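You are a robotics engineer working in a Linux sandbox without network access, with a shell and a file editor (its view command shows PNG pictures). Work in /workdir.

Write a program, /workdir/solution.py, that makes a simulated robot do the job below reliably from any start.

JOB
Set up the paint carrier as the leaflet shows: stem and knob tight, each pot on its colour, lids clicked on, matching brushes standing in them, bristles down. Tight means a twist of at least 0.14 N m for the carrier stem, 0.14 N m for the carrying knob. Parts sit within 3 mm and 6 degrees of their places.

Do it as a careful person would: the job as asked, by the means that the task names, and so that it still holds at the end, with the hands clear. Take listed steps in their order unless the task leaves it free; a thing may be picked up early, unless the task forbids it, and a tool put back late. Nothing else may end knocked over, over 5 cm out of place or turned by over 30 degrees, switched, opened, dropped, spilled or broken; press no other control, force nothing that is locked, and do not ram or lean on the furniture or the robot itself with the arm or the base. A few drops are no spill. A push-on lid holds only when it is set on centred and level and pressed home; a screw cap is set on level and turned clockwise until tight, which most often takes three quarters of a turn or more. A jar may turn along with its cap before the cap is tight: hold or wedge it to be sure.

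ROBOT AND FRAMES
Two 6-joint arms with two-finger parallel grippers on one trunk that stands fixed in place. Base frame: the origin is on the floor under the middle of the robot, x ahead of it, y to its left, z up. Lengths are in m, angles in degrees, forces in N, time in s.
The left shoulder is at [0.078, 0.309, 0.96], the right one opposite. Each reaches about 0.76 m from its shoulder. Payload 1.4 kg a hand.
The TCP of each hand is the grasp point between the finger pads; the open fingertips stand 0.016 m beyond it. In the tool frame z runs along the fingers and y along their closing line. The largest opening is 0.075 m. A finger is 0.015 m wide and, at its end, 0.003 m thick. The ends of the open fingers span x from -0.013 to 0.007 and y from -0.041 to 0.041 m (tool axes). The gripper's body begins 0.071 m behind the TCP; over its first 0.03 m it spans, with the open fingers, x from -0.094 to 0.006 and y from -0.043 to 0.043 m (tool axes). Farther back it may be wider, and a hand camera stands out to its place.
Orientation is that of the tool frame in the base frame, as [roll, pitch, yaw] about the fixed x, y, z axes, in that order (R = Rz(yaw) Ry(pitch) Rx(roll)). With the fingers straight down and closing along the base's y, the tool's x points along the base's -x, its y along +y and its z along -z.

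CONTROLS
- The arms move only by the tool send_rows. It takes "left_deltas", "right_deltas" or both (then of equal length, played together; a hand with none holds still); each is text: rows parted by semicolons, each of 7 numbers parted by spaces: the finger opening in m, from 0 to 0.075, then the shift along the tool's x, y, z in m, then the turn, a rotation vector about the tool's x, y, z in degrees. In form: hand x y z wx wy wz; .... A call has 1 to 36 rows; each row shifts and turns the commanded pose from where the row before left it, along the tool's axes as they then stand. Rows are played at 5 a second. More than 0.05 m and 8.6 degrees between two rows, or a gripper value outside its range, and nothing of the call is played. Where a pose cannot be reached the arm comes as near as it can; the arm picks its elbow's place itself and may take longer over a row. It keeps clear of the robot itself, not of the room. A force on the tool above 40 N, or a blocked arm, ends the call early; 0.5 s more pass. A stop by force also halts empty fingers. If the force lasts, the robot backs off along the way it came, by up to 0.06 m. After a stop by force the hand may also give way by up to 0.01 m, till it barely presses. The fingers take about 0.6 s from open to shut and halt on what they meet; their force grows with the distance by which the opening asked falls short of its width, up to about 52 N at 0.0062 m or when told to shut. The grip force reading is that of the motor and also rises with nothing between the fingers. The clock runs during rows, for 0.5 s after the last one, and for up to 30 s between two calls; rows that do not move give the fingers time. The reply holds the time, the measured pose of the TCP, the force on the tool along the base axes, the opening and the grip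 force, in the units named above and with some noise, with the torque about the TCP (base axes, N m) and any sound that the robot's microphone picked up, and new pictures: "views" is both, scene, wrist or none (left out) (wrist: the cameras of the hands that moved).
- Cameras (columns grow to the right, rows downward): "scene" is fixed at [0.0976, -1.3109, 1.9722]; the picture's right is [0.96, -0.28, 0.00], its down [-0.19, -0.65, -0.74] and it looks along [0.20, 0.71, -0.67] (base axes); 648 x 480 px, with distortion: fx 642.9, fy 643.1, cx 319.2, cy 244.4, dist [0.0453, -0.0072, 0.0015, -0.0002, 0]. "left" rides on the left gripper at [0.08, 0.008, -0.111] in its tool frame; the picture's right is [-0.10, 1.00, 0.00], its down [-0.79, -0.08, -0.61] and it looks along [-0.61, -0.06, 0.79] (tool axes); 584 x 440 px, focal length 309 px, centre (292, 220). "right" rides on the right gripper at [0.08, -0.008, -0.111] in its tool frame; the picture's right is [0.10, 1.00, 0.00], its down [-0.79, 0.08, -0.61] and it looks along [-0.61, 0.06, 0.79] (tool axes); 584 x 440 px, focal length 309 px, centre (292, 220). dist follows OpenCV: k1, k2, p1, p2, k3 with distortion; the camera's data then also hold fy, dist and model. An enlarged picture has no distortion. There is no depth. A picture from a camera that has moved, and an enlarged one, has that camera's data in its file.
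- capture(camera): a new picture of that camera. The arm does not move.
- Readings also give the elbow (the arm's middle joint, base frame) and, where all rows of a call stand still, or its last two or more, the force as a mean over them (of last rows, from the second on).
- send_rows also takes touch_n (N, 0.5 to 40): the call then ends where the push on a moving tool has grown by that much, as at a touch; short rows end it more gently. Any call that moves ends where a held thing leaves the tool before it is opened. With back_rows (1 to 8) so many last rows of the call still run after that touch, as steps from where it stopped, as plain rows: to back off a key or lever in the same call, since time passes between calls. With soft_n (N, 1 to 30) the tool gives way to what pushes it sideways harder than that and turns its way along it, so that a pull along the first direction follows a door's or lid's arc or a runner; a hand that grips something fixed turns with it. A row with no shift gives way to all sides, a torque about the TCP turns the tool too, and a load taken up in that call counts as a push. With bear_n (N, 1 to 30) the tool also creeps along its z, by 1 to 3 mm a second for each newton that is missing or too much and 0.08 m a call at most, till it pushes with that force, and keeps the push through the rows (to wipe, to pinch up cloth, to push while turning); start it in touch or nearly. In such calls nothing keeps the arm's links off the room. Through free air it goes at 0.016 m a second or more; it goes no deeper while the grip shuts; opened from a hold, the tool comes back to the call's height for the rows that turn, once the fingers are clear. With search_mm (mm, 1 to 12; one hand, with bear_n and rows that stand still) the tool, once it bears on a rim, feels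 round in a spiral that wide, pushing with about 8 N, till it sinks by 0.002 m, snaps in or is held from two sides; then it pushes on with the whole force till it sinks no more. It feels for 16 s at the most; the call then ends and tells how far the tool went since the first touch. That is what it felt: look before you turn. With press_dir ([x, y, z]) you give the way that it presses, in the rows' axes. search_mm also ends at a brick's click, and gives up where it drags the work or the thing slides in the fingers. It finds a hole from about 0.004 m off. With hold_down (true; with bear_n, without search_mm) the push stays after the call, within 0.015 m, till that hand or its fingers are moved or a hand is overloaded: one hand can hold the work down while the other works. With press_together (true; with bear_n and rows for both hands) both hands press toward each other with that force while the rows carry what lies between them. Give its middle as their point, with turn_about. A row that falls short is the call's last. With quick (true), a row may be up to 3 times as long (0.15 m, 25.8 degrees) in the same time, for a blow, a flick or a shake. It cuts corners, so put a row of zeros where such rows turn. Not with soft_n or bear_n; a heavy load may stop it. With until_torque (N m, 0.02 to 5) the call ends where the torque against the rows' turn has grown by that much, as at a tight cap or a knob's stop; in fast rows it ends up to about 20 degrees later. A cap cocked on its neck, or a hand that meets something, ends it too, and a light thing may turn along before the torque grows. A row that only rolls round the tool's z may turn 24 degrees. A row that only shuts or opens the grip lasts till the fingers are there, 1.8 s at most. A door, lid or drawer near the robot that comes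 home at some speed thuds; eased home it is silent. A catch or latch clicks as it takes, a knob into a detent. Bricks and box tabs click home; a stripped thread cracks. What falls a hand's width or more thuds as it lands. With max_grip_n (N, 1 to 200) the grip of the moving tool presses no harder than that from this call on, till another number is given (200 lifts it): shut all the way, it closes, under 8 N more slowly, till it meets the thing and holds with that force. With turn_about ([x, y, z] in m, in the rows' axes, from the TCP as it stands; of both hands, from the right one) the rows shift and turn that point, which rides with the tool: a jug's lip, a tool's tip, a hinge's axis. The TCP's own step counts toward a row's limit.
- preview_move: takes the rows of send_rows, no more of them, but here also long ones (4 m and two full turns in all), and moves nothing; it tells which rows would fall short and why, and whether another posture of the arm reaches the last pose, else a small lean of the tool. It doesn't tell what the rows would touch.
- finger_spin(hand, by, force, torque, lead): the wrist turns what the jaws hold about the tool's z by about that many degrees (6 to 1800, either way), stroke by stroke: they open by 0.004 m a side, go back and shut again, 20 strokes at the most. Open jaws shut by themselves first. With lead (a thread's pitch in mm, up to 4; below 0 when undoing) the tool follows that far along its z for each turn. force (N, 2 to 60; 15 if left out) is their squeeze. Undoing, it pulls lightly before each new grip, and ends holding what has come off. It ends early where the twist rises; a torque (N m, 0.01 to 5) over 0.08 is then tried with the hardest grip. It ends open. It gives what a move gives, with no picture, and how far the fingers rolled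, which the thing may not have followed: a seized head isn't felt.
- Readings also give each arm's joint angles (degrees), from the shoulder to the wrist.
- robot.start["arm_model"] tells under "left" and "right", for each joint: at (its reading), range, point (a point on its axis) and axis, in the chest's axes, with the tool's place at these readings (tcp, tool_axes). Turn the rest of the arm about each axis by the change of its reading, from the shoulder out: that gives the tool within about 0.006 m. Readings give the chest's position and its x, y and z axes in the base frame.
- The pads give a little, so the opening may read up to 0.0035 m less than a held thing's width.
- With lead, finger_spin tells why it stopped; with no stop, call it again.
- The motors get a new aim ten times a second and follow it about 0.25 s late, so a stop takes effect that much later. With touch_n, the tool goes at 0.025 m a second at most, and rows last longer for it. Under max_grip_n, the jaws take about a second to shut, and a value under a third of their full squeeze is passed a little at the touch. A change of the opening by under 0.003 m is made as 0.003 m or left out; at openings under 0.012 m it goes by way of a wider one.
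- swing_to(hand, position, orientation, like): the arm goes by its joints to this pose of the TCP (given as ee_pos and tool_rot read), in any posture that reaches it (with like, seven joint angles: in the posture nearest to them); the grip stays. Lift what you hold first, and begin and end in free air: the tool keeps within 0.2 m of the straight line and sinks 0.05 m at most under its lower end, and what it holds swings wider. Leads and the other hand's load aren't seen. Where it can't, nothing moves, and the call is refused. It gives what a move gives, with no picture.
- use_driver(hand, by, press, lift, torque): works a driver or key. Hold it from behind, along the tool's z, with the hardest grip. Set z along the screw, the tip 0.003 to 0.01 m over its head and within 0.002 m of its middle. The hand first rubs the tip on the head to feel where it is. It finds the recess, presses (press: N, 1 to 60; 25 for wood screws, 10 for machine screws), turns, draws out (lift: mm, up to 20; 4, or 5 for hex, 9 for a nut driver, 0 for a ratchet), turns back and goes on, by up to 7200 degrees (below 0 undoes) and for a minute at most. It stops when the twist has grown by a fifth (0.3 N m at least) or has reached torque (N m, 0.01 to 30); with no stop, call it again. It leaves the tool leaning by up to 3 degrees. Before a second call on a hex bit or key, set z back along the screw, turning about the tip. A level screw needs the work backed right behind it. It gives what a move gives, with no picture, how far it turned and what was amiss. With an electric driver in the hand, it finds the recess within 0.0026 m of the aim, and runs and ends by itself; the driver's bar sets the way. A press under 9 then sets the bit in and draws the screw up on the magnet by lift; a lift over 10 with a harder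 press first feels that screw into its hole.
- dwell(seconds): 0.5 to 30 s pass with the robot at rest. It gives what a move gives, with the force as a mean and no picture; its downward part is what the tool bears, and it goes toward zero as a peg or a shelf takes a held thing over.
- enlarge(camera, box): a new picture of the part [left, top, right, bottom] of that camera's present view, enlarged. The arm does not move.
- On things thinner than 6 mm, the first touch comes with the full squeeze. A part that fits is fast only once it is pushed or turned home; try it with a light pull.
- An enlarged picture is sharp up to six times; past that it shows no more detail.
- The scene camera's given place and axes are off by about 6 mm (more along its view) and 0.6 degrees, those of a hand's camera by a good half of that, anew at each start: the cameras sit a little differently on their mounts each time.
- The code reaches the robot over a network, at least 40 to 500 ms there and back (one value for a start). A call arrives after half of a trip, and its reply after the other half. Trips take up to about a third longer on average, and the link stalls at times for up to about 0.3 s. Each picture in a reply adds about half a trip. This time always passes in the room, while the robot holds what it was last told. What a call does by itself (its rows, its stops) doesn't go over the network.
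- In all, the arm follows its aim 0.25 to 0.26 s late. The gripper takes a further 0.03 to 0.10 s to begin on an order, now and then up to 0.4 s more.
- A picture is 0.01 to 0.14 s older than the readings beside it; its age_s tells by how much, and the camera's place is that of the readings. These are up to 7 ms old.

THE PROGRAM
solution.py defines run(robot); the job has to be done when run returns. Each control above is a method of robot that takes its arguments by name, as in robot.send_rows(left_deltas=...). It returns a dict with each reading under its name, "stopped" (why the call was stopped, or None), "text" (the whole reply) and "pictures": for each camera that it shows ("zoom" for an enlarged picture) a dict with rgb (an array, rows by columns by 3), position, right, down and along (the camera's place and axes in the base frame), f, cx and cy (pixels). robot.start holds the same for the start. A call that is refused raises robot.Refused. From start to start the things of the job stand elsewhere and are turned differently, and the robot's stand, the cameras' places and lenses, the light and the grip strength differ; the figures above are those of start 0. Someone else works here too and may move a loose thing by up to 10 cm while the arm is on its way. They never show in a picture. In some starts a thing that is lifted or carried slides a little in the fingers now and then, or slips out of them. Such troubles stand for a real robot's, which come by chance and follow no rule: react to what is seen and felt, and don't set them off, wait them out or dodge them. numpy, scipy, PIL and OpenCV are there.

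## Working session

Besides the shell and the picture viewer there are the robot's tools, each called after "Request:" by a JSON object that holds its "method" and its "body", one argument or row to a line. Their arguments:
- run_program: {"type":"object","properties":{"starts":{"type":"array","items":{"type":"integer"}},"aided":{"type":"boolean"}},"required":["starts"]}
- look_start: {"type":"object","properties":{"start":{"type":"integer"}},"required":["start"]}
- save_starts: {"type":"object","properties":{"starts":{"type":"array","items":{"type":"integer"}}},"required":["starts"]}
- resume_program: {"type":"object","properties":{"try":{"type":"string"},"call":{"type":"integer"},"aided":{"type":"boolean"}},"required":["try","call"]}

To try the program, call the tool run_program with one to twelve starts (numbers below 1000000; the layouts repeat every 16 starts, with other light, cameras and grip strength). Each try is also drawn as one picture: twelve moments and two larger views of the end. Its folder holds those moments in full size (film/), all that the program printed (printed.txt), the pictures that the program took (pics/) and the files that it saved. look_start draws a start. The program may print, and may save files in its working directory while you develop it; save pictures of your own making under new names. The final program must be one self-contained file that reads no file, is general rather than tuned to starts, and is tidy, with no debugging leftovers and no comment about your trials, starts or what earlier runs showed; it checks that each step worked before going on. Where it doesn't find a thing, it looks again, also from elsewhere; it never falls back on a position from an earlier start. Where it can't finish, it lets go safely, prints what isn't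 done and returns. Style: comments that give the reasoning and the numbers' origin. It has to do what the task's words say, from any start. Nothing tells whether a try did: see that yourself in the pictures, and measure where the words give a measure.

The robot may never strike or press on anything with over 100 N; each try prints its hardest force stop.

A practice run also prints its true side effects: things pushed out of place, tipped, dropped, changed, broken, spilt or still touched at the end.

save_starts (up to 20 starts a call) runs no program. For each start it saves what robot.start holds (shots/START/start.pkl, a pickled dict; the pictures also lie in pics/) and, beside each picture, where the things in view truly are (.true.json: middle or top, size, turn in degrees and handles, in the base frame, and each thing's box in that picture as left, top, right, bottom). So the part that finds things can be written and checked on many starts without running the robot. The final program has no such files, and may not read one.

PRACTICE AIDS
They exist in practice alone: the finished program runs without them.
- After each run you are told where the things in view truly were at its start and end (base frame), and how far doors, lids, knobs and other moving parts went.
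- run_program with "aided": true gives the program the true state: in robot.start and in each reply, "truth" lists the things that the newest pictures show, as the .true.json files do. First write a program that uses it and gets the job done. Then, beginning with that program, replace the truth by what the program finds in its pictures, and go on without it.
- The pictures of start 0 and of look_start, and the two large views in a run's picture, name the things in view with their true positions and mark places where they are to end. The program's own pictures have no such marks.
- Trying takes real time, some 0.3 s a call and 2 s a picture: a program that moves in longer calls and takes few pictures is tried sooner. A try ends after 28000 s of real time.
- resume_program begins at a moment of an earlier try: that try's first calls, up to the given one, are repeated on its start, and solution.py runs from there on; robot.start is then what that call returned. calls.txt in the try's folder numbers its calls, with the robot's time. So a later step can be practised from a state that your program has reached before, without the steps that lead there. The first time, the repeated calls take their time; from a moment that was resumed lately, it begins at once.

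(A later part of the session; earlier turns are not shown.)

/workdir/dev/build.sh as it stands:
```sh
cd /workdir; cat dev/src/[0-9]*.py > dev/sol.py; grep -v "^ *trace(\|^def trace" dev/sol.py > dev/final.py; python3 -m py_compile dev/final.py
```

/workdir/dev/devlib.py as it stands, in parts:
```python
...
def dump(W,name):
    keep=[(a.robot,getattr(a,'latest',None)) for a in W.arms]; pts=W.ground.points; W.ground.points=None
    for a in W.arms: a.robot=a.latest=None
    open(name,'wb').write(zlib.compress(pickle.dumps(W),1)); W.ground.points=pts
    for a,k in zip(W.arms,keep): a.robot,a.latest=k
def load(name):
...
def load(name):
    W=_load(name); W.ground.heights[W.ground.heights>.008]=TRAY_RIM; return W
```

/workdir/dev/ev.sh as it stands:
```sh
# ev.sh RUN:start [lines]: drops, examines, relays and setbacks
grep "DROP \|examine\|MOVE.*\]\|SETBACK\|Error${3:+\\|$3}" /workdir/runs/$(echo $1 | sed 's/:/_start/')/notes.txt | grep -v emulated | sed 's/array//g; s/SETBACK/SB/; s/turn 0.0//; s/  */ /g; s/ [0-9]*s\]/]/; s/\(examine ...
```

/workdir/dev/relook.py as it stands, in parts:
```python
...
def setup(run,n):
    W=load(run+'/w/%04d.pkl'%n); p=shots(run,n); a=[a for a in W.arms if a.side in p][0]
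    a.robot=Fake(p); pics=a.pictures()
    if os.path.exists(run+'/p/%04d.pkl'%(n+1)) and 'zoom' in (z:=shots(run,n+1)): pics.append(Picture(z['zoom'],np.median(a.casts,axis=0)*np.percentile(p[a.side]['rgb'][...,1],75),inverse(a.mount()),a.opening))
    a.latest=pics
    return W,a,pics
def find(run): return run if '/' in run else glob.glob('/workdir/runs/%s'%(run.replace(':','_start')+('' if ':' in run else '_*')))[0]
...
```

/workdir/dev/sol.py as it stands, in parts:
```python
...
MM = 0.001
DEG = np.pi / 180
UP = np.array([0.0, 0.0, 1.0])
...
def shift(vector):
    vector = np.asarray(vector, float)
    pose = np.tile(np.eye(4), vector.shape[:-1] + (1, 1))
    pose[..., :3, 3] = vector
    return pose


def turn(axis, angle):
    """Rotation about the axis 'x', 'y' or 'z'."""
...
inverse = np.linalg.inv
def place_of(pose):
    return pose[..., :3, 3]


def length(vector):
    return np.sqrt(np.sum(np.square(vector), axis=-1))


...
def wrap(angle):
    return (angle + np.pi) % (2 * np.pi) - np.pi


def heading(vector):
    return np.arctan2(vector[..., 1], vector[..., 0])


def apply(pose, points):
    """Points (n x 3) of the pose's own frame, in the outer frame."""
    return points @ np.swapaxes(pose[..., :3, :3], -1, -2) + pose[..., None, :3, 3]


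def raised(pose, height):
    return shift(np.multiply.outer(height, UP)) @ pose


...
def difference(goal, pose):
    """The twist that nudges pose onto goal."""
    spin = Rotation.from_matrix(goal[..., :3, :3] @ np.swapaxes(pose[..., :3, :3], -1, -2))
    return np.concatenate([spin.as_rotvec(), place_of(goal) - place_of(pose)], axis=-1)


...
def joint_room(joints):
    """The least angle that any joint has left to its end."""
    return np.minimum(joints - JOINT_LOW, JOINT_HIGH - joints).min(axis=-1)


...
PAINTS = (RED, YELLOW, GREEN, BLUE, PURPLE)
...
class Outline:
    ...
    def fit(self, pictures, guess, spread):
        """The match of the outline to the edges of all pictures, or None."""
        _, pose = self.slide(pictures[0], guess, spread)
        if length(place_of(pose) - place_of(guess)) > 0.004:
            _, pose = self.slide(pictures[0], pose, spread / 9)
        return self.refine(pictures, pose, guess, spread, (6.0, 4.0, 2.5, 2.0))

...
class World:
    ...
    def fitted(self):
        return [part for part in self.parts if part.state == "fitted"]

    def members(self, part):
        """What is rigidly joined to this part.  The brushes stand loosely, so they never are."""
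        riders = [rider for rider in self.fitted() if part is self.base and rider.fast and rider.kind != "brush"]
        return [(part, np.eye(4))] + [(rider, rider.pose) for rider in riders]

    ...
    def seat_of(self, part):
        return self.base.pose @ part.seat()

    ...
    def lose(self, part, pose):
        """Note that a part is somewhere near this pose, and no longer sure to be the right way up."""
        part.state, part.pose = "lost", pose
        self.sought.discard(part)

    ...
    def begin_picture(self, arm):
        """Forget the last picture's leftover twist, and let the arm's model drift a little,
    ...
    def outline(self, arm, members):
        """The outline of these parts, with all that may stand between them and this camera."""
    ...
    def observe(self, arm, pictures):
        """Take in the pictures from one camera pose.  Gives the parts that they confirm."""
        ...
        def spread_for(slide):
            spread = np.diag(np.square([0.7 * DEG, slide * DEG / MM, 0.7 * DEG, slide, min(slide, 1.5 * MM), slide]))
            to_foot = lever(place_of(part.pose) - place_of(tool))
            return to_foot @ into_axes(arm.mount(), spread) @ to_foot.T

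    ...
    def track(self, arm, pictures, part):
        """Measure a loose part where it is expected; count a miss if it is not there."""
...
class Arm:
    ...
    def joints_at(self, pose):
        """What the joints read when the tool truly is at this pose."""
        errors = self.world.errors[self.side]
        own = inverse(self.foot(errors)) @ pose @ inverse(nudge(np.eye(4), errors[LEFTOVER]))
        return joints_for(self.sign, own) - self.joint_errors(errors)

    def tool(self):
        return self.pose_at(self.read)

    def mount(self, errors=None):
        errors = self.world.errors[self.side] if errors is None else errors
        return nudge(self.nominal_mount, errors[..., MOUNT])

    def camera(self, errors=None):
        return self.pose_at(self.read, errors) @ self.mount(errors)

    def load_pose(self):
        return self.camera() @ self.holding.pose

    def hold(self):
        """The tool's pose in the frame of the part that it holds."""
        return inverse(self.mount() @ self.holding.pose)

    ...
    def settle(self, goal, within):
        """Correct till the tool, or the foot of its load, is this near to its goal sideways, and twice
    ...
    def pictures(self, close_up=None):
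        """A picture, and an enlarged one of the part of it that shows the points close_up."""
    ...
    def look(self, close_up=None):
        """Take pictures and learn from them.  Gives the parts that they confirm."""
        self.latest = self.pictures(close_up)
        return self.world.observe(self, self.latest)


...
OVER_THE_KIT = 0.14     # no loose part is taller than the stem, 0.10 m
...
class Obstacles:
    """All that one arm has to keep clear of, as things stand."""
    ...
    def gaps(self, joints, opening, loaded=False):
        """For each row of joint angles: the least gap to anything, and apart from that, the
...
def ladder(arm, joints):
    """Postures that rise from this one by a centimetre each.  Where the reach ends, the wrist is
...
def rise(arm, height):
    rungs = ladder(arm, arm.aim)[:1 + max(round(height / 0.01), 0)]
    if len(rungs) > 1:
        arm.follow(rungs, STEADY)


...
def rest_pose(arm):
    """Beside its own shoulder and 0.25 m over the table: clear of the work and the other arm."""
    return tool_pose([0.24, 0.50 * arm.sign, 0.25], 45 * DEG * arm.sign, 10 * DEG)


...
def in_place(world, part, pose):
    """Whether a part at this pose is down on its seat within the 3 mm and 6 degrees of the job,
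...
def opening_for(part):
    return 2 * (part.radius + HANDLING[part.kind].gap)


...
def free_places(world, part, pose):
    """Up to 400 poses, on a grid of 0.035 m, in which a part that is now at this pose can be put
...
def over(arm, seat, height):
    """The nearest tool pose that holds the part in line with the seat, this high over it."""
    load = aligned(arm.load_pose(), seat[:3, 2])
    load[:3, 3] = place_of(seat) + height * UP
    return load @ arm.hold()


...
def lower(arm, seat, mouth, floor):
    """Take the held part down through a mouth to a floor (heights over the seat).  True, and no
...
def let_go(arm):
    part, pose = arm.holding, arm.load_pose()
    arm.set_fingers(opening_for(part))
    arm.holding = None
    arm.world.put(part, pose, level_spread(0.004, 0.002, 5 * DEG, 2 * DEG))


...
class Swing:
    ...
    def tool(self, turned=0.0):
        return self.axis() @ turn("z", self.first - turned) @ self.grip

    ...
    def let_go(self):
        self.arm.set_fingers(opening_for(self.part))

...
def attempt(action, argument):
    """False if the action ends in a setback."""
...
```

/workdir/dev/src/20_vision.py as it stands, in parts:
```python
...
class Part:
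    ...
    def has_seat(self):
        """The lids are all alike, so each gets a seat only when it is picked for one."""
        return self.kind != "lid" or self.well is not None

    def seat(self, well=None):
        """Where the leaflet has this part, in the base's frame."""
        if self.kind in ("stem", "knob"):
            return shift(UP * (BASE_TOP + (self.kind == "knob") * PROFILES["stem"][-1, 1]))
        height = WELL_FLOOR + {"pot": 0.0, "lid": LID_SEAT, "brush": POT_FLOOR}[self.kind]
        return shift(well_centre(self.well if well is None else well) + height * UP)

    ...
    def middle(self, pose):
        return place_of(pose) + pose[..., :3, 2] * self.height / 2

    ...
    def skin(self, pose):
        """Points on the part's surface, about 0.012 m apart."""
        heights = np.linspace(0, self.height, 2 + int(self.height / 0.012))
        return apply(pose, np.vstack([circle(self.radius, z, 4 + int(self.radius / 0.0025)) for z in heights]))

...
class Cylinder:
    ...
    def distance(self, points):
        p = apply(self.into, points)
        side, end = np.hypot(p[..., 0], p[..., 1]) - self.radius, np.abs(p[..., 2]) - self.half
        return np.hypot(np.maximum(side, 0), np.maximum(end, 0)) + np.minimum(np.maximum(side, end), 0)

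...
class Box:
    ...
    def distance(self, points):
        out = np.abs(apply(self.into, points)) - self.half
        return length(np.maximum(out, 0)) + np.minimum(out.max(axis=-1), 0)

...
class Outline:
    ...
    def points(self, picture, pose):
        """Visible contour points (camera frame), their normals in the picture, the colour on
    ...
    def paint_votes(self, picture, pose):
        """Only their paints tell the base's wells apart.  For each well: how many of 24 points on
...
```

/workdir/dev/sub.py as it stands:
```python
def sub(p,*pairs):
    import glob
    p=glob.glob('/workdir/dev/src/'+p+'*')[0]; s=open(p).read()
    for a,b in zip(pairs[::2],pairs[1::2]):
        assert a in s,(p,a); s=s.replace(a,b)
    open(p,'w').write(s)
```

```bash
cd /workdir; ls runs/030_start101 runs/031_start101; head -c 600 runs/030_start101/notes.txt; echo; cat runs/030_start101/printed.txt | head; python3 - <<'E'
import pickle,numpy as np
R=pickle.load(open('/tmp/v.pkl','rb'))
for r in sorted(R,key=lambda r:r[1]):
    if r[4].sum(1)[1:].max()>=r[4][0].sum() and r[4].any(): print(r[0],r[1],r[2],round(r[3],2),r[4].sum(1))
E
```

```text
runs/030_start101:
calls.txt
film
film.png
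log.pkl
notes.txt
p
pics
printed.txt
s
solution.py
w

runs/031_start101:
calls.txt
film
film.png
log.pkl
notes.txt
p
pics
printed.txt
s
solution.py
w
[3 7s] look 3 right 0.58 seen 1 base  ('lost', 17) 
[5 12s] look 5 right 0.15 seen 1 base  ('lost', 17) 
[7 15s] look 7 right 0.11 seen 1 base  ('lost', 17) 
[9 19s] look 9 right 0.10 seen 1 base  ('lost', 17) 
[11 23s] look 11 right 0.11 seen 1 base  ('lost', 17) 
[13 27s] look 13 right 0.09 seen 1 base  ('lost', 17) 
[15 32s] look 15 right 0.09 seen 1 base  ('lost', 17) 
[17 37s] look 17 right 0.09 seen 1 base  ('lost', 17) 
[19 40s] look 19 right 0.09 seen 1 base  ('lost', 17) 
[21 42s] look 21 right 0.09 seen 1 base  ('lost', 17) 
[24 52s] look 24 left 0.12 seen 1 base  ('lost', 17) 
[26 5
Setback: a straight move lies outside the left arm's range
Setback: the green brush does not stand straight in its pot
Setback: the green brush is nowhere to be seen
Setback: the green brush is nowhere to be seen
Setback: the green brush is nowhere to be seen
Setback: the green brush is nowhere to be seen
Setback: the green brush is nowhere to be seen
Setback: the green brush is nowhere to be seen
Setback: the green brush is nowhere to be seen
Setback: the green brush is nowhere to be seen
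030_start101 42 1 0.81 [-33 -34  32 -31 -35]
/027_start12 90 1 0.5 [-1  1 -1 -1 -1]
030_start101 103 1 0.57 [-74 -73  71 -72 -72]
030_start101 146 1 0.55 [-58 -58  58 -59 -60]
/030_start11 424 5 0.34 [ 19 -18 -24 -24  24]
/027_start10 429 5 0.24 [ 24 -24 -24 -24  24]
030_start101 490 7 0.2 [ -6 -12  -4  -4 -12]
/030_start11 519 7 0.35 [ 20 -19 -22 -22  20]
s/027_start9 527 7 0.31 [ 24 -24 -24 -24  24]
027_start101 1308 1 0.95 [ 0  0 -1  0 -1]
```

```bash
cd /workdir; python3 dev/relook.py 030:101 3 42 103 && python3 - <<'E'
import sys; sys.path.insert(0,'/workdir/dev')
from relook import *
run=find('030:101'); L=pickle.load(open(run+'/log.pkl','rb'))
print([(t['yaw']) for t in L[0][2].get('truth',[]) if 'base' in t['name']])
last=None
for f in sorted(glob.glob(run+'/w/*.pkl'))[:150]:
    W=load(f)
    if W.base.pose is not None:
        y=round(heading(W.base.pose[:3,0])/DEG)
        if last is None or abs(y-last)>8: print(f[-8:-4],y,end='; '); last=y
E
```

```text
3 ['base'] miss []
42 ['base'] miss []
103 ['base', 'purple pot'] miss []
[]
0005 53; 0415 -7; 
```

View /workdir/dev/m.png

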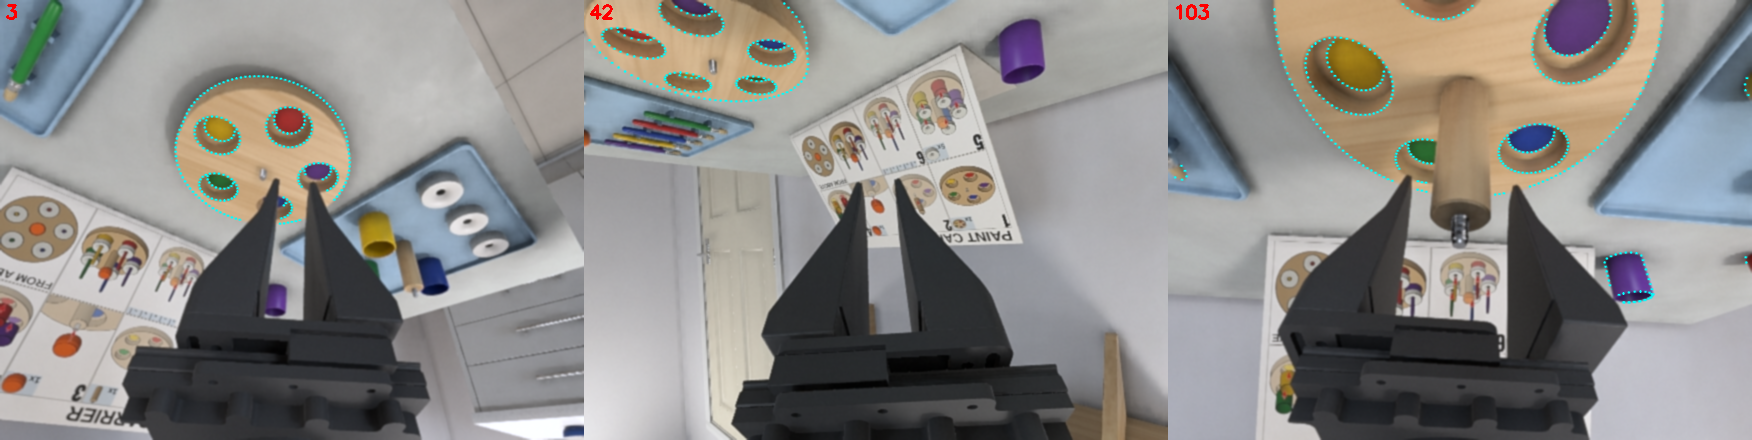

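```bash
cd /workdir; ls shots | tr '\n' ' '; python3 - <<'E'
import sys,json; sys.path.insert(0,'/workdir/dev')
from relook import *
Y={}
for d in glob.glob('shots/*'):
    for f in glob.glob(d+'/pics/*scene*.true.json'):
        T=json.load(open(f)); T=T if isinstance(T,list) else T.get('things',T)
        for t in T:
            if 'base' in t['name']: Y.setdefault(int(d.split('/')[1])%16,[]).append(t['yaw'])
print(Y)
for run in sorted(glob.glob('runs/0[23]*_start*')):
    fs=sorted(glob.glob(run+'/w/*.pkl'))
    if len(fs)<10: continue
    if load(fs[0]).base.pose is not None: continue
    W=load(fs[6]); s=int(run.split('start')[1])
    print(run[5:], round(wrap((heading(W.base.pose[:3,0])/DEG-Y[s%16][0]+90)*DEG)/DEG),end='; ')
E
```

```text
0 1 10 11 12 13 14 15 2 3 4 5 6 7 8 9 {3: [-98.0], 8: [16.0], 5: [-73.0], 9: [-79.0], 2: [-83.0], 11: [-105.0], 13: [-94.0], 6: [-161.0], 14: [-77.0], 7: [21.0], 0: [-156.0], 10: [-176.0], 15: [-88.0], 12: [18.0], 4: [-179.0], 1: [129.0]}
025_start0 0; 025_start13 1; 025_start14 0; 025_start4 0; 025_start7 -1; 025_start8 0; 027_start1 0; 027_start10 0; 027_start101 0; 027_start11 0; 027_start12 -2; 027_start15 1; 027_start16 0; 027_start2 0; 027_start24 0; 027_start3 0; 027_start6 0; Traceback (most recent call last):
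  File "<stdin>", line 15, in <module>
TypeError: 'NoneType' object is not subscriptable
```

```bash
cd /workdir; cat > dev/yaw0.py <<'E'
import sys,json; sys.path.insert(0,'/workdir/dev')
from relook import *
Y={3:-98,8:16,5:-73,9:-79,2:-83,11:-105,13:-94,6:-161,14:-77,7:21,0:-156,10:-176,15:-88,12:18,4:-179,1:129}
if __name__=='__main__':
  for run in sorted(glob.glob('runs/03*_start*')):
    fs=sorted(glob.glob(run+'/w/*.pkl'))
    if len(fs)<10 or load(fs[0]).base.pose is not None: continue
    W=load(fs[6]); s=int(run.split('start')[1])
    if W.base.pose is not None: print(run[5:], round(wrap((heading(W.base.pose[:3,0])/DEG-Y[s%16]+90)*DEG)/DEG),end='; ')
E
python3 dev/yaw0.py
```

```text
030_start10 0; 030_start101 -144; 030_start11 -1; 030_start19 0; 030_start40 0; 030_start6 0; 033_start1 0; 033_start2 0; 033_start3 0; 033_start4 0; 038_start0 0; 038_start12 -2; 038_start5 0; 038_start7 0; 038_start8 0; 
```

```bash
cd /workdir; cat > /tmp/e.py <<'E'
import sys; sys.path.insert(0,'/workdir/dev')
from sub import sub
sub('30','''        if match and match.support > 0.55:
            for _ in range(2):''','''        if match and match.support > 0.55 and (part is not self.base
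                                               or outline.paint_votes(pictures[0], match.pose).sum() > -4):
            for _ in range(2):''',
'''        matches = [outline.fit([picture], pose, spread) for agreement, pose in slid[:3] if agreement > 0.25]
''','''        poses = [pose for agreement, pose in slid[:3] if agreement > 0.25]
        if part is self.base:
            poses = [max(pose @ turn("z", np.arange(0, 360, 72) * DEG),
                         key=lambda turned: outline.paint_votes(picture, turned).sum()) for pose in poses]
        matches = [outline.fit([picture], pose, spread) for pose in poses]
''',
'''        points, _, colour, shown = outline.points(picture, match.pose)
        if part.kind == "base":
            return match.support > 0.65 and shown > 0.3 and len(set(colour) & set(PAINTS)) >= 2
''','''        points, _, _, shown = outline.points(picture, match.pose)
        if part.kind == "base":
            votes = outline.paint_votes(picture, match.pose)
            return match.support > 0.65 and shown > 0.3 and np.sum(votes >= 3) - np.sum(votes <= -3) >= 2
''')
E
python3 /tmp/e.py; sh dev/build.sh; cat > dev/redisc.py <<'E'
# pretend the base was believed 3-10 cm elsewhere and turned; is it found again, and rightly?
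import sys; sys.path.insert(0,'/workdir/dev')
from relook import *
sol.trace=lambda *a:0
rng=np.random.default_rng(int(sys.argv[2])); R=[]
for run in sorted(glob.glob('/workdir/runs/02[57]_*')+glob.glob('/workdir/runs/030_*')):
    if run.endswith('030_start101'): continue
    fs=sorted(glob.glob(run+'/w/*.pkl'))
    for f in rng.choice(fs,min(len(fs),int(sys.argv[1])),replace=False):
        n=int(f[-8:-4]); W,a,pics=setup(run,n); b=W.base
        if b.state!='loose': continue
        W.begin_picture(a)
        if not W.track(a,pics,b): continue
        T=b.pose.copy(); shown=W.outline(a,W.members(b)).points(pics[0],inverse(a.camera())@T)[3]
        W,a,pics=setup(run,n); b=W.base; d=rng.uniform(.02,.1); h=rng.uniform(0,6.3); y=rng.uniform(-30,30)*rng.integers(2)
        b.pose=shift([d*np.cos(h),d*np.sin(h),0])@b.pose@turn('z',y*DEG)
        ok=b in W.observe(a,pics); e=difference(b.pose,T)
        R.append((len(W.members(b)),shown,ok,length(e[3:])/MM,abs(e[2])/DEG,b.misses))
        if ok and (R[-1][3]>5 or R[-1][4]>2): print(run[-12:],n,'d %.0f y %.0f'%(d/MM,y),np.array(R[-1]),flush=True)
R=np.array(R)
for lo,hi in((1,3),(4,8),(9,12),(13,13)):
    for k in (R[:,1]>.3,R[:,1]<=.3):
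        k=k&(R[:,0]>=lo)&(R[:,0]<=hi); print(lo,hi,k.sum(),'found',R[k,2].sum(),'missed',(R[k,5]>0).sum())
E
python3 dev/redisc.py 25 0
```

```text
s/025_start0 26 d 31 y 0 [1.   0.99 1.   7.58 0.1  0.  ]
s/027_start1 24 d 60 y -0 [ 1.    0.9   1.   21.71  1.43  0.  ]
s/027_start9 38 d 27 y 0 [ 1.    0.96  1.   11.15  3.54  0.  ]
/030_start10 24 d 91 y 0 [1.   0.9  1.   9.24 1.96 0.  ]
s/030_start6 24 d 39 y -0 [ 1.    0.94  1.   23.41  0.34  0.  ]
s/030_start6 736 d 34 y -0 [12.    0.13  1.   16.16  1.56  0.  ]
1 3 159 found 110.0 missed 44
1 3 10 found 1.0 missed 6
4 8 75 found 4.0 missed 71
4 8 42 found 0.0 missed 40
9 12 9 found 3.0 missed 6
9 12 29 found 2.0 missed 27
13 13 19 found 10.0 missed 9
13 13 65 found 2.0 missed 63
```

```bash
cd /workdir; cat > dev/redisc.py <<'E'
# pretend the base was believed 3-10 cm elsewhere and turned; is it found again, and rightly? (views from afar only)
import sys; sys.path.insert(0,'/workdir/dev')
from relook import *
sol.trace=lambda *a:0
rng=np.random.default_rng(0); R=[]
if not os.path.exists('/tmp/far.pkl'):
    C=[]
    for run in sorted(glob.glob('/workdir/runs/02[57]_*')+glob.glob('/workdir/runs/03[038]_*')):
        if run.endswith('030_start101'): continue
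        for f in sorted(glob.glob(run+'/w/*.pkl')):
            n=int(f[-8:-4])
            if run.endswith('038_start9') and n>981: continue
            W=load(f); b=W.base
            if b.state!='loose' or len(W.members(b))<2: continue
            a=max(W.arms,key=lambda a:length(place_of(a.tool())-place_of(rest_pose(a))))
            p=apply(inverse(a.camera()),b.middle(b.pose)[None])[0]
            if a.holding is None and .22<length(p)<.45 and abs(p[0]/p[2])<.45 and -.65<p[1]/p[2]<-.0: C.append((run,n,len(W.fitted())))
    pickle.dump(C,open('/tmp/far.pkl','wb'))
C=pickle.load(open('/tmp/far.pkl','rb')); print(np.bincount([c[2] for c in C]))
F=[]
for run,n,m in C:
    W,a,pics=setup(run,n); b=W.base; W.begin_picture(a)
    if not W.track(a,pics,b): continue
    T=b.pose.copy(); shown=W.outline(a,W.members(b)).points(pics[0],inverse(a.camera())@T)[3]
    W,a,pics=setup(run,n); b=W.base; d=rng.uniform(.02,.1); h=rng.uniform(0,6.3); y=rng.uniform(-30,30)*rng.integers(2)
    b.pose=shift([d*np.cos(h),d*np.sin(h),0])@b.pose@turn('z',y*DEG)
    ok=b in W.observe(a,pics); e=difference(b.pose,T)
    R.append((m,shown,ok,length(e[3:])/MM,abs(e[2])/DEG,b.misses))
    if not ok: F.append('%s:%d(%d,%.2f)'%(run[14:].replace('_start',':'),n,m,shown))
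    if ok and (R[-1][3]>5 or R[-1][4]>2): print(run[-12:],n,'d %.0f y %.0f'%(d/MM,y),np.array(R[-1]),flush=True)
R=np.array(R)
for lo,hi in((1,2),(3,7),(8,11),(12,13),(14,17)):
    k=(R[:,0]>=lo)&(R[:,0]<=hi); print(lo,hi,k.sum(),'found',R[k,2].sum(),'missed',(R[k,5]>0).sum(),'shown>.3',(R[k,1]>.3).sum())
print(*rng.permutation(F)[:24])
E
time python3 dev/redisc.py
```

```text
[  0  13 467  11   4  46  48  64   2   8 135  76 691  23  34  36 327 143]
s/025_start4 1059 d 29 y -0 [12.    0.56  1.    5.23  0.45  0.  ]
Still running in the background as job /tmp/bash_jobs.1000/c8c58074b7fc (pid 10721).
```

```bash
cd /workdir; sh dev/ev.sh 038:7 60 | tail -22; echo; sh dev/ev.sh 038:8 40 | sed -n '8,32p'
```

```text
[1208] SB the purple brush is not seen in the fingers
[1210] SB there is no free place for the purple brush
[1215] SB the purple brush is not seen in the fingers
[1217] SB there is no free place for the purple brush
[1222] SB the purple brush is not seen in the fingers
[1224] SB there is no free place for the purple brush
[1229] SB the purple brush is not seen in the fingers
[1231] SB there is no free place for the purple brush
[1236] SB the purple brush is not seen in the fingers
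[1238] SB there is no free place for the purple brush
[1243] SB the purple brush is not seen in the fingers
[1245] SB there is no free place for the purple brush
[1250] SB the purple brush is not seen in the fingers
[1252] SB there is no free place for the purple brush
[1257] SB the purple brush is not seen in the fingers
[1259] SB there is no free place for the purple brush
[1264] SB the purple brush is not seen in the fingers
[1266] SB there is no free place for the purple brush
[1271] SB the purple brush is not seen in the fingers
[1273] SB there is no free place for the purple brush
[1278] SB the purple brush is not seen in the fingers
[1280] SB there is no free place for the purple brush

[450] SB the green pot is not seen in the fingers
[458] SB stopped in row 2 left hand: the force on the tool passed its limit at 43 N the readings are
[463] SB the green pot is not seen in the fingers
[471] SB stopped in row 3 left hand: the force on the tool passed its limit at 41 N the readings are
[514] SB the green pot does not come to rest over its place
[832] DROP lid [0.32 0.07 0.11]
[855] examine lid  None
[1104] SB the lid is nowhere to be seen
[1123] examine lid  None
[1383] SB the lid is nowhere to be seen
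[1402] examine lid  None
[1745] SB the lid is nowhere to be seen
 if not ok and open'notes.txt'.read.count'nowhere'>2: raise RuntimeError'dev: three failed searches'
RuntimeError: dev: three failed searches
```

```bash
cd /workdir; cat dev/n.sh; sh dev/ev.sh 038:7 60 | grep -n "purple" | head -8; grep -v " look " runs/038_start7/notes.txt | awk -F'[][ ]' '$2>=1125 && $2<=1152' | cut -c1-140; echo; grep -v " look " runs/038_start8/notes.txt | awk -F'[][ ]' '$2>=385 && $2<=472' | cut -c1-140 | tail -32
```

```text
# n.sh RUN [pattern-to-drop]
grep -v " look \|! {.stops so far\|load 0...$\|${2:-zzzz}" /workdir/runs/$(echo $1 | sed 's/:/_start/')/notes.txt | tr -s ' ' | sed 's/^\[\([0-9]*\) [0-9]*s\]/\1/; s/\[ /[/g; s/ \]/]/g; s/\(\.[0-9][0-9][0-9]\)[0-9]*/\1/g' | cut -c1-150
12:[1143] DROP purple brush [ 0.45 -0.07 0.07]
13:[1147] SB there is no free place for the purple brush
14:[1152] SB the purple brush is not seen in the fingers
15:[1154] SB there is no free place for the purple brush
16:[1159] SB the purple brush is not seen in the fingers
17:[1161] SB there is no free place for the purple brush
18:[1166] SB the purple brush is not seen in the fingers
19:[1168] SB there is no free place for the purple brush
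[1139 1986s] load 0.86 [-0.18  0.08 -0.2   0.21  2.75 -0.64]
[1139 1986s] held [ 0.04 -0.19 -0.21 -1.77  0.37 -2.18] 0.0101
[1142 1994s] load 0.82
[1143 1996s] DROP purple brush [ 0.45 -0.07  0.07]
[1145 1999s] SETBACK the held thing left the tool (emulated)
[1147 2002s] SETBACK there is no free place for the purple brush
[1152 2005s] SETBACK the purple brush is not seen in the fingers

[390 826s] load 0.94
[390 826s] held [ 0.24 -0.28  0.23 -0.35 -0.2  -0.21] 0.0462
[393 828s] load 0.88
[401 836s] load 0.89
[401 836s] line_up [ 0.82 -0.77 21.76] 0.1
[407 842s] load 0.89
[407 842s] line_up [ 0.62 -0.7  22.3 ] 0.1
[408 844s] lower [ 0.61 -0.34 21.02] [-2.15 -2.71  0.09] -0.35
[409 845s] lower [ 0.05 -0.61 18.91] [-0.05 -0.17  0.7 ] -0.35
[410 847s] lower [-0.35 -0.66 15.79] [-0.48 -1.35  0.42] -0.35
[411 848s] lower [-0.1   0.4  13.44] [ 0.   -0.29  0.32] -0.35
[412 850s] lower [-0.27  0.49 10.75] [0.44 0.02 1.06] -0.35
[413 852s] lower [-0.13  0.41 -0.01] [ 0.47 -0.24  0.7 ] -0.35
[415 852s] load 0.80
[415 852s] in [ 0.25  0.13 -0.2 ] 0.2
[417 853s] gauge yellow pot [-0.01 -0.65  0.28] 0.3 0.85
[417 853s] MOVE 2.3 green pot left 2 lean 15 turn 0.0 None
[431 875s] load 0.94
[431 875s] held [-0.15 -0.26 -0.54  0.18  0.01 -0.13] 0.0474
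[434 879s] load 0.92
[435 881s] DROP green pot [0.32 0.11 0.04]
[437 883s] SETBACK the held thing left the tool (emulated)
[445 895s]    ! {'stopped': 'stopped in row 3 (left hand): the force on the tool passed its limit at 42 N (the readings are from after the s
[445 895s] SETBACK stopped in row 3 (left hand): the force on the tool passed its limit at 42 N (the readings are from after the stop); the 
[450 899s] SETBACK the green pot is not seen in the fingers
[458 912s]    ! {'stopped': 'stopped in row 2 (left hand): the force on the tool passed its limit at 43 N (the readings are from after the s
[458 912s] SETBACK stopped in row 2 (left hand): the force on the tool passed its limit at 43 N (the readings are from after the stop); the 
[463 915s] SETBACK the green pot is not seen in the fingers
[471 929s]    ! {'stopped': 'stopped in row 3 (left hand): the force on the tool passed its limit at 41 N (the readings are from after the s
[471 929s] SETBACK stopped in row 3 (left hand): the force on the tool passed its limit at 41 N (the readings are from after the stop); the 
```

```bash
cd /workdir; cat /tmp/bash_jobs.1000/c8c58074b7fc/stdout; ls runs/038_start7/w | awk '$1>"1140" && $1<"1153"' | tr '\n' ' '; ls runs/038_start8/w | awk '$1>"0432" && $1<"0480"' | tr '\n' ' '
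```

```text
[  0  13 467  11   4  46  48  64   2   8 135  76 691  23  34  36 327 143]
s/025_start4 1059 d 29 y -0 [12.    0.56  1.    5.23  0.45  0.  ]
1141.pkl 1149.pkl 1151.pkl 0433.pkl 0441.pkl 0447.pkl 0449.pkl 0454.pkl 0460.pkl 0462.pkl 0467.pkl 0473.pkl 
```

```bash
cd /workdir; python3 dev/relook.py 038:7 1141 1149 038:8 433 441 447 473 && python3 - <<'E'
import pickle
for r,ns in(('7',(1143,1145,1146,1147)),('8',(435,437,438,440,445))):
    L=pickle.load(open('/workdir/runs/038_start%s/log.pkl'%r,'rb'))
    print([(L[n][2].get('left_opening'),L[n][2].get('right_opening')) for n in ns])
E
```

```text
load 0.82
1141 ['base', 'green brush', 'purple brush'] miss []
1149 ['base', 'green brush'] miss []
load 0.92
433 ['base', 'lid', 'lid', 'blue pot', 'purple pot', 'green pot'] miss []
441 ['base'] miss []
447 ['base', 'lid', 'lid', 'blue pot', 'purple pot'] miss []
load 0.70 [ 18.61  -1.27  -1.06  -1.17 -10.5   -3.92]
473 ['base', 'lid', 'lid', 'blue pot', 'purple pot', 'green pot'] miss []
[(0.0146, 0.0101), (0.0146, 0.0081), (0.0146, 0.0081), (0.0146, 0.0081)]
[(0.0468, 0.0152), (0.0471, 0.0152), (0.0471, 0.0152), (0.0471, 0.0152), (0.0471, 0.0152)]
```

View /workdir/dev/m.png

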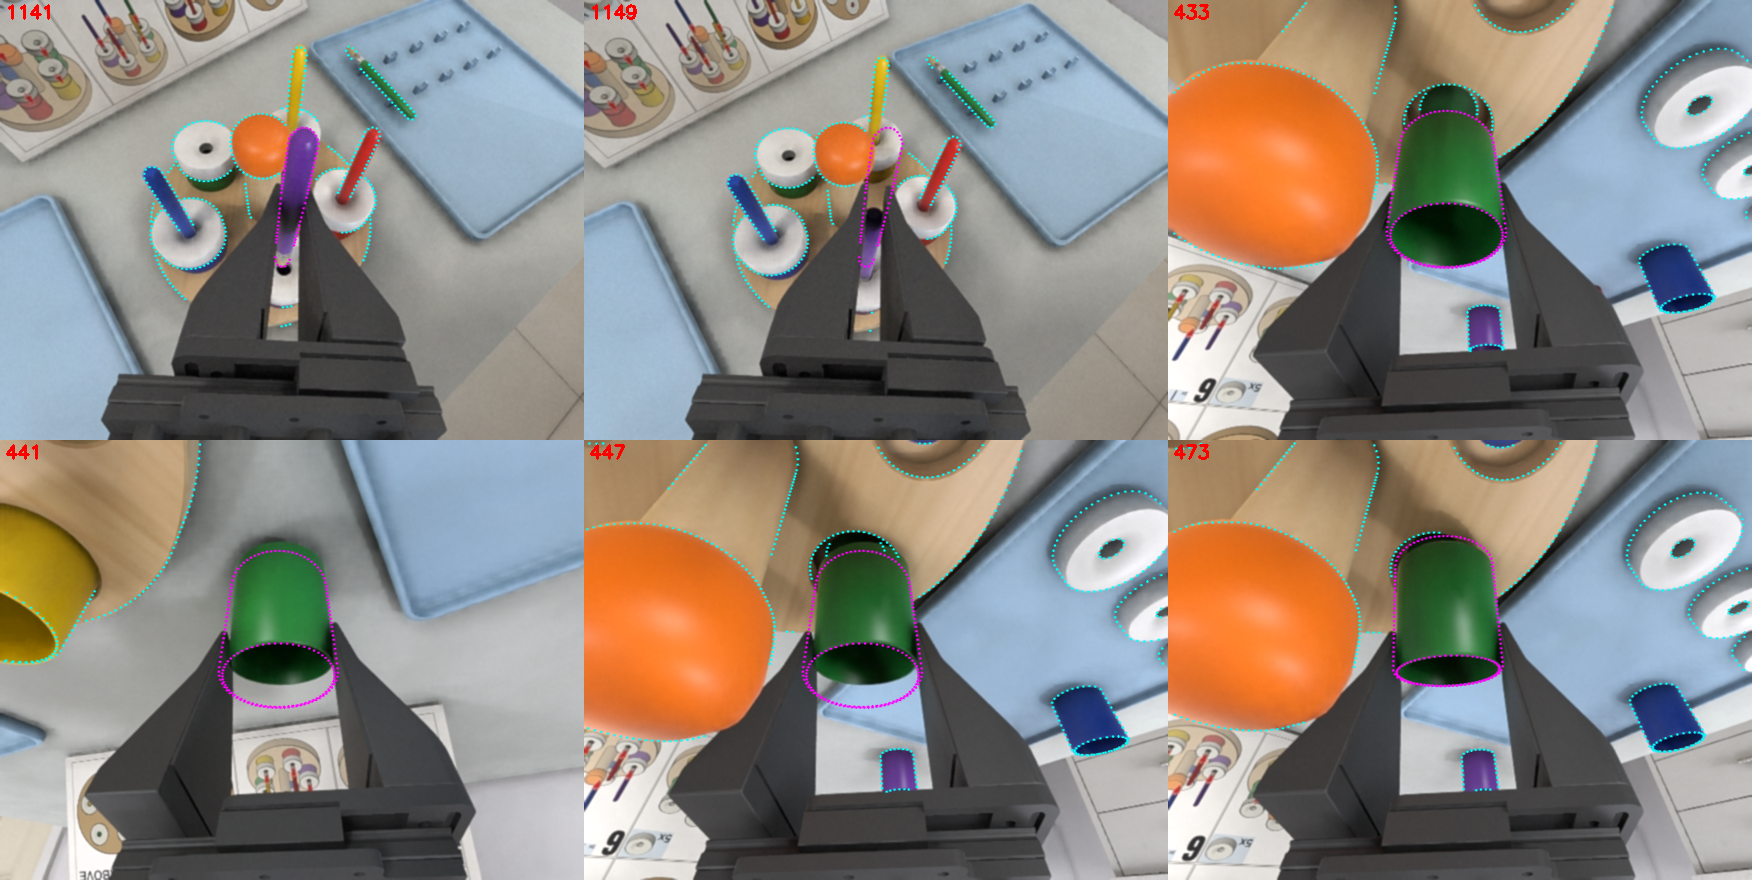

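```bash
cd /workdir; sh dev/n.sh 038:7 | awk '$1>=1110 && $1<=1140' | grep -v lower | tail -5; cat > /tmp/a.py <<'E'
import sys; sys.path.insert(0,'/workdir/dev')
from relook import *
W=load(find('038:7')+'/s/1147.pkl'); a=[a for a in W.arms if a.holding][0]; p=a.holding
print(a.hold().round(3), p in W.sought)
P=free_places(W,p,a.load_pose()); print(len(P))
best=[]
for pl in P[:120]:
    poses=pl@ROUND_THE_AXIS@a.hold(); j=a.joints_at(poses); ok=(joint_room(j)>JOINT_SPARE)&(abs(poses[:,2,1])<.35)
    if ok.any():
        t,g=Obstacles(a,[p]+W.arms).gaps(j[ok],opening_for(p)); k=g.argmax(); best.append((t[k]/MM,g[k]/MM))
print(len(best),np.array(best)[:8].T)
E
python3 /tmp/a.py; cat /tmp/bash_jobs.1000/c8c58074b7fc/stdout
```

```text
1121 in [-1.37 0.52 0.4] 0.5
1123 gauge red brush [0.79 -0.66 0.26] 0.2 0.78
1123 MOVE 3.4 purple brush right 4 lean -62 turn 0.0 None
1139 load 0.86 [-0.18 0.08 -0.2 0.21 2.75 -0.64]
1139 held [0.04 -0.19 -0.21 -1.77 0.37 -2.18] 0.010
[[ 0.47 -0.    0.88 -0.01]
 [-0.01 -1.   -0.    0.  ]
 [ 0.88 -0.   -0.47  0.09]
 [ 0.    0.    0.    1.  ]] True
220
31 [[-2.86 23.72  0.84 23.72 16.66 23.72 23.72  6.8 ]
 [-3.27 -1.11 -1.11 -1.11 -5.3  -1.11 -1.11 -1.11]]
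[  0  13 467  11   4  46  48  64   2   8 135  76 691  23  34  36 327 143]
s/025_start4 1059 d 29 y -0 [12.    0.56  1.    5.23  0.45  0.  ]
/027_start16 402 d 70 y -0 [5.   0.54 1.   1.21 2.35 0.  ]
```

```bash
cd /workdir; cat > /tmp/e.py <<'E'
import sys; sys.path.insert(0,'/workdir/dev')
from sub import sub
sub('30','''        for swivel in (0, 10, -10, 20, -20, 30, -30) if to_beat < 0.9 else ():
            rival = outline.fit(pictures, tool @ turn("y", swivel * DEG) @ arm.mount() @ part.pose, spread_for(5 * MM))
''','''        starts = list(tool @ turn("y", np.array([0, 10, -10, 20, -20, 30, -30]) * DEG) @ arm.mount() @ part.pose)
        if to_beat < 0.8:
            starts += [start @ shift(slide * MM * UP) for slide in (-9, 9, -18) for start in starts]
        for start in starts if to_beat < 0.9 else ():
            rival = outline.fit(pictures, start, spread_for(5 * MM))
''',
'''    def solids(self, without=(), frame=np.eye(4)):''','''    def open_wells(self, part):
        """The wells to which this part may go.  The lids are all alike."""
        taken = [lid.well for lid in self.lids if lid.state == "fitted"]
        return [well for well in PAINTS if well not in taken] if part.kind == "lid" else [part.well]

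    def solids(self, without=(), frame=np.eye(4)):''',
'''    def others(self, part):
        """The solids that a sighting of this part must not be explained by."""
        return self.fixtures + self.solids([other for other in self.parts if other.state == "lost"]
                                           + [member for member, _ in self.members(part)])
''','''    def others(self, part, without=()):
        """The solids that a sighting of this part must not be explained by."""
        return self.fixtures + self.solids([other for other in self.parts if other.state == "lost"]
                                           + [member for member, _ in self.members(part)] + list(without))
''')
sub('20','''    def has_seat(self):
        """The lids are all alike, so each gets a seat only when it is picked for one."""
        return self.kind != "lid" or self.well is not None

''','')
sub('62','''    likely = [part.pose, world.seat_of(part) if part.has_seat() else None]
''','''    likely = [part.pose] + [world.base.pose @ part.seat(well) for well in world.open_wells(part)]
''',
'''    found = [(score, votes, pose) for score, votes, pose in found if score > 0 and votes >= min(2, len(sightings))
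             and all(solid.distance(part.middle(pose)[None])[0] > 0.002 for solid in world.others(part))]
''','''    # No part has its middle inside another, but for a lid on a pot.
    others = world.others(part, world.pots if part.kind == "lid" else ())
    found = [(score, votes, pose) for score, votes, pose in found if score > 0 and votes >= min(2, len(sightings))
             and all(solid.distance(part.middle(pose)[None])[0] > 0.002 for solid in others)]
''',
'''    if in_place(world, part, pose):
        part.state''','''    part.well = min(world.open_wells(part), key=lambda well: length(place_of(world.base.pose @ part.seat(well) - pose)))
    if in_place(world, part, pose):
        part.state''')
sub('65','''    if not part.has_seat():
        return False
''','')
sub('80','''    """A free place for the held part."""
    part, pose = arm.holding, arm.load_pose()
    places = free_places(arm.world, part, pose)
''','''    """A free place for the held part; a little over it, in case the fingertips stand past the part."""
    part, pose = arm.holding, arm.load_pose()
    places = raised(free_places(arm.world, part, pose), 0.005)
''',
'''    arm.look(part.skin(arm.load_pose()))
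    arm.settle(over(arm, pose, 0.006), 0.002)
    lower(arm, pose, 0.0, -0.006)
''','''    # A load that is not seen has slid, and has to feel for the ground all the way.
    if part in arm.look(part.skin(arm.load_pose())):
        arm.settle(over(arm, pose, 0.006), 0.002)
    lower(arm, pose, -0.005, -0.011)
''')
sub('90','''        any(lower(arm, below, 0.0, 0.0) for _ in range(10))
        let_go(arm)
''','''        any(lower(arm, below, 0.0, 0.0) for _ in range(10))
        let_go(arm)
        arm.world.lose(part, part.pose)
        rise(arm, OVER_THE_KIT)
''','''    if arm.holding is not None:
        below =''','''    part = arm.holding
    if part is not None:
        below =''',
'''    most_done, idle = 0, 0
    while not world.inspected and idle < 20:
        if not attempt(advance, world):
            for arm in world.arms:
                attempt(free_hand, arm)
''','''    most_done, idle, stuck = 0, 0, 0
    while not world.inspected and idle < 20:
        going = attempt(advance, world) or all([attempt(free_hand, arm) for arm in world.arms])
        stuck = 0 if going else stuck + 1
        for arm in world.arms if stuck >= 3 else ():
            attempt(empty_hand, arm)
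''')
E
python3 /tmp/e.py; sh dev/build.sh; python3 dev/relook.py 038:7 1149 1151 038:8 441 447 454 462; sh dev/ev.sh 038:9 200 | tail -32 | head -14;  cat /tmp/bash_jobs.1000/c8c58074b7fc/stdout | tail -n +4
```

```text
1149 ['base', 'green brush'] miss []
1151 ['base', 'green brush'] miss []
load 0.96 [ 11.39  -0.27  -0.36   0.32 -10.43   8.07]
441 ['base', 'green pot'] miss []
load 0.87 [ 10.46  -0.19  -0.39   0.28 -10.32   8.09]
447 ['base', 'lid', 'lid', 'blue pot', 'purple pot', 'green pot'] miss []
load 0.96 [ 11.12  -1.14   0.12   0.2  -10.26   8.15]
454 ['base', 'green pot'] miss []
load 0.86 [10.64 -0.38 -0.45  0.09 -9.31  6.9 ]
462 ['base', 'lid', 'lid', 'blue pot', 'green pot'] miss []
[1549] SB the right hand has no room or reach for this grip on the purple brush
[1583] examine purple brush  [ 615.55 -113.83 -0.36] [-1.  0.01 -0.05]
[1807] SB the purple brush stays 0.0512 m over its seat
[1840] examine purple brush  [579.99 -77.96 2.04] [-0.71 -0.71 -0.03]
[1953] SB a straight move lies outside the right arm's range
[1954] SB no clear way for the right arm
[1954] SB the right hand has no room or reach for this grip on the purple brush
[1955] SB no clear way for the right arm
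[1955] SB the right hand has no room or reach for this grip on the purple brush
[1956] SB no clear way for the right arm
[1956] SB the right hand has no room or reach for this grip on the purple brush
[1957] SB no clear way for the right arm
[1957] SB the right hand has no room or reach for this grip on the purple brush
[1958] SB no clear way for the right arm
```

```bash
cd /workdir; cat /tmp/bash_jobs.1000/c8c58074b7fc/stdout | tail -n +4; sh dev/n.sh 038:9 | awk '$1>=1900 && $1<=1954' | tail -14; cat > /tmp/a.py <<'E'
import sys; sys.path.insert(0,'/workdir/dev')
from relook import *
W=load(find('038:9')+'/s/1955.pkl'); a=[a for a in W.arms if a.holding][0]; p=a.holding
print(a.aim/DEG, a.read/DEG, place_of(a.tool()), place_of(a.load_pose()))
L=ladder(a,a.aim); print(len(L), np.minimum(*Obstacles(a).gaps(L,a.opening,True))/MM)
E
python3 /tmp/a.py
```

```text
1930 lower [-0.39 0.73 52.] [-2.25 -0.58 1.99] 0.61
1931 lower [0.24 1.82 51.41] [-3.14 -0.63 3.16] 0.61
1932 lower [0.76 2.03 50.86] [-2.7 -0.64 3.54] 0.61
1933 lower [0.07 1.5 49.57] [-2.96 -1.26 3.57] 0.61
1934 lower [0.22 1.58 48.38] [-3.17 -0.68 4.72] 0.61
1936 load 0.88 [-1.09 -0.17 0.09 -0.19 0.63 -1.25]
1936 in [-1.93 2.32 49.34] 2.0
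1941 line_up [1.22 -0.71 54.87] 0.9
1949 line_up [-0.99 -0.21 56.26] 0.4
1952 line_up [-0.81 -0.44 56.36] 0.3
1953 lower [-0.96 -0.52 53.84] [-1.52 0.28 0.74] 1.05
1953 SETBACK a straight move lies outside the right arm's range
1954 SETBACK no clear way for the right arm
1954 SETBACK the right hand has no room or reach for this grip on the purple brush
[  9.83  89.15  21.48 112.16   2.64  55.28] [10.28 76.49 44.77 86.08  2.82 70.65] [ 0.49 -0.05  0.18] [ 0.49 -0.03  0.07]
1 [-1.24]
```

```bash
cd /workdir; python3 - <<'E'
import pickle,glob,numpy as np
np.set_printoptions(linewidth=200,suppress=True,precision=0)
out=[]
for run in sorted(glob.glob('/workdir/runs/02[57]_*')+glob.glob('/workdir/runs/03[08]_*')):
    L=pickle.load(open(run+'/log.pkl','rb'))
    J=np.array([l[2][s+'_joint angles'] for l in L for s in('left','right') if s+'_joint angles' in l[2]])
    out.append('%s:%d/%d'%(run[14:].replace('_start',':'),J[:,4].min(),J[:,4].max()))
print(*out)
E
python3 - <<'E'
import pickle
L=pickle.load(open('/workdir/runs/038_start9/log.pkl','rb')); print(L[1953][2]['right_joint angles'])
E
cat /tmp/bash_jobs.1000/c8c58074b7fc/stdout | tail -n +4; ps aux | grep redisc | head -2
```

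```text
025:0:-30/84 025:13:-30/81 025:14:-35/82 025:4:-22/82 025:7:-10/84 025:8:-9/82 027:1:-26/79 027:10:-44/82 027:101:5/81 027:11:9/81 027:12:-8/82 027:15:-31/85 027:16:-9/79 027:2:-30/83 027:24:-8/83 027:3:-23/84 027:6:-3/84 027:9:-22/83 030:10:-21/82 030:101:-34/85 030:11:-29/81 030:19:-23/82 030:40:-8/80 030:6:-34/84 038:0:-7/80 038:12:-47/84 038:5:-44/80 038:7:-18/85 038:8:-69/82 038:9:-25/87
[10.3, 76.5, 0.0, 44.7, 86.2, 2.8, 70.6]
agent    11082  0.0  0.0   4320  2636 ?        S    23:29   0:00 grep redisc
```

```bash
cd /workdir; python3 - <<'E'
import pickle,glob,numpy as np
out=[]
for run in sorted(glob.glob('/workdir/runs/02[57]_*')+glob.glob('/workdir/runs/03[08]_*')):
    L=pickle.load(open(run+'/log.pkl','rb'))
    J=np.array([l[2][s+'_joint angles'] for l in L for s in('left','right') if s+'_joint angles' in l[2]])
    out.append('%s:%d/%d'%(run[14:].replace('_start',':'),J[:,5].min(),J[:,5].max()))
print(*out)
E
cat /tmp/bash_jobs.1000/c8c58074b7fc/stdout | tail -n +4
```

```text
025:0:28/151 025:13:29/145 025:14:15/148 025:4:30/150 025:7:26/149 025:8:30/120 027:1:29/152 027:10:10/153 027:101:43/134 027:11:46/128 027:12:26/150 027:15:31/151 027:16:28/152 027:2:29/153 027:24:29/117 027:3:29/153 027:6:40/117 027:9:27/151 030:10:28/152 030:101:28/152 030:11:28/152 030:19:29/152 030:40:28/105 030:6:30/148 038:0:42/139 038:12:26/163 038:5:42/138 038:7:26/154 038:8:41/136 038:9:1/147
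/038_start12 244 d 86 y -0 [1.   0.91 1.   2.31 2.08 0.  ]
1 2 480 found 430.0 missed 49 shown>.3 480
3 7 172 found 136.0 missed 36 shown>.3 172
8 11 198 found 117.0 missed 81 shown>.3 163
12 13 713 found 16.0 missed 697 shown>.3 687
14 17 536 found 145.0 missed 391 shown>.3 258
025:8:1161(12,0.54) 025:4:1879(12,0.51) 025:0:1500(12,0.48) 027:2:856(17,0.23) 025:0:761(11,0.27) 030:10:1957(16,0.29) 025:4:1379(12,0.60) 025:0:1109(12,0.47) 025:4:1665(12,0.60) 025:8:1737(12,0.64) 025:14:1105(12,0.51) 030:10:1845(16,0.22) 030:10:974(17,0.22) 027:24:853(17,0.23) 027:10:1113(16,0.25) 025:7:1962(12,0.40) 030:10:1649(16,0.31) 025:7:1280(12,0.47) 025:7:1893(12,0.61) 025:4:1341(12,0.49) 025:4:1427(12,0.59) 038:0:446(2,0.57) 033:4:357(2,0.64) 025:8:1467(12,0.64)
```

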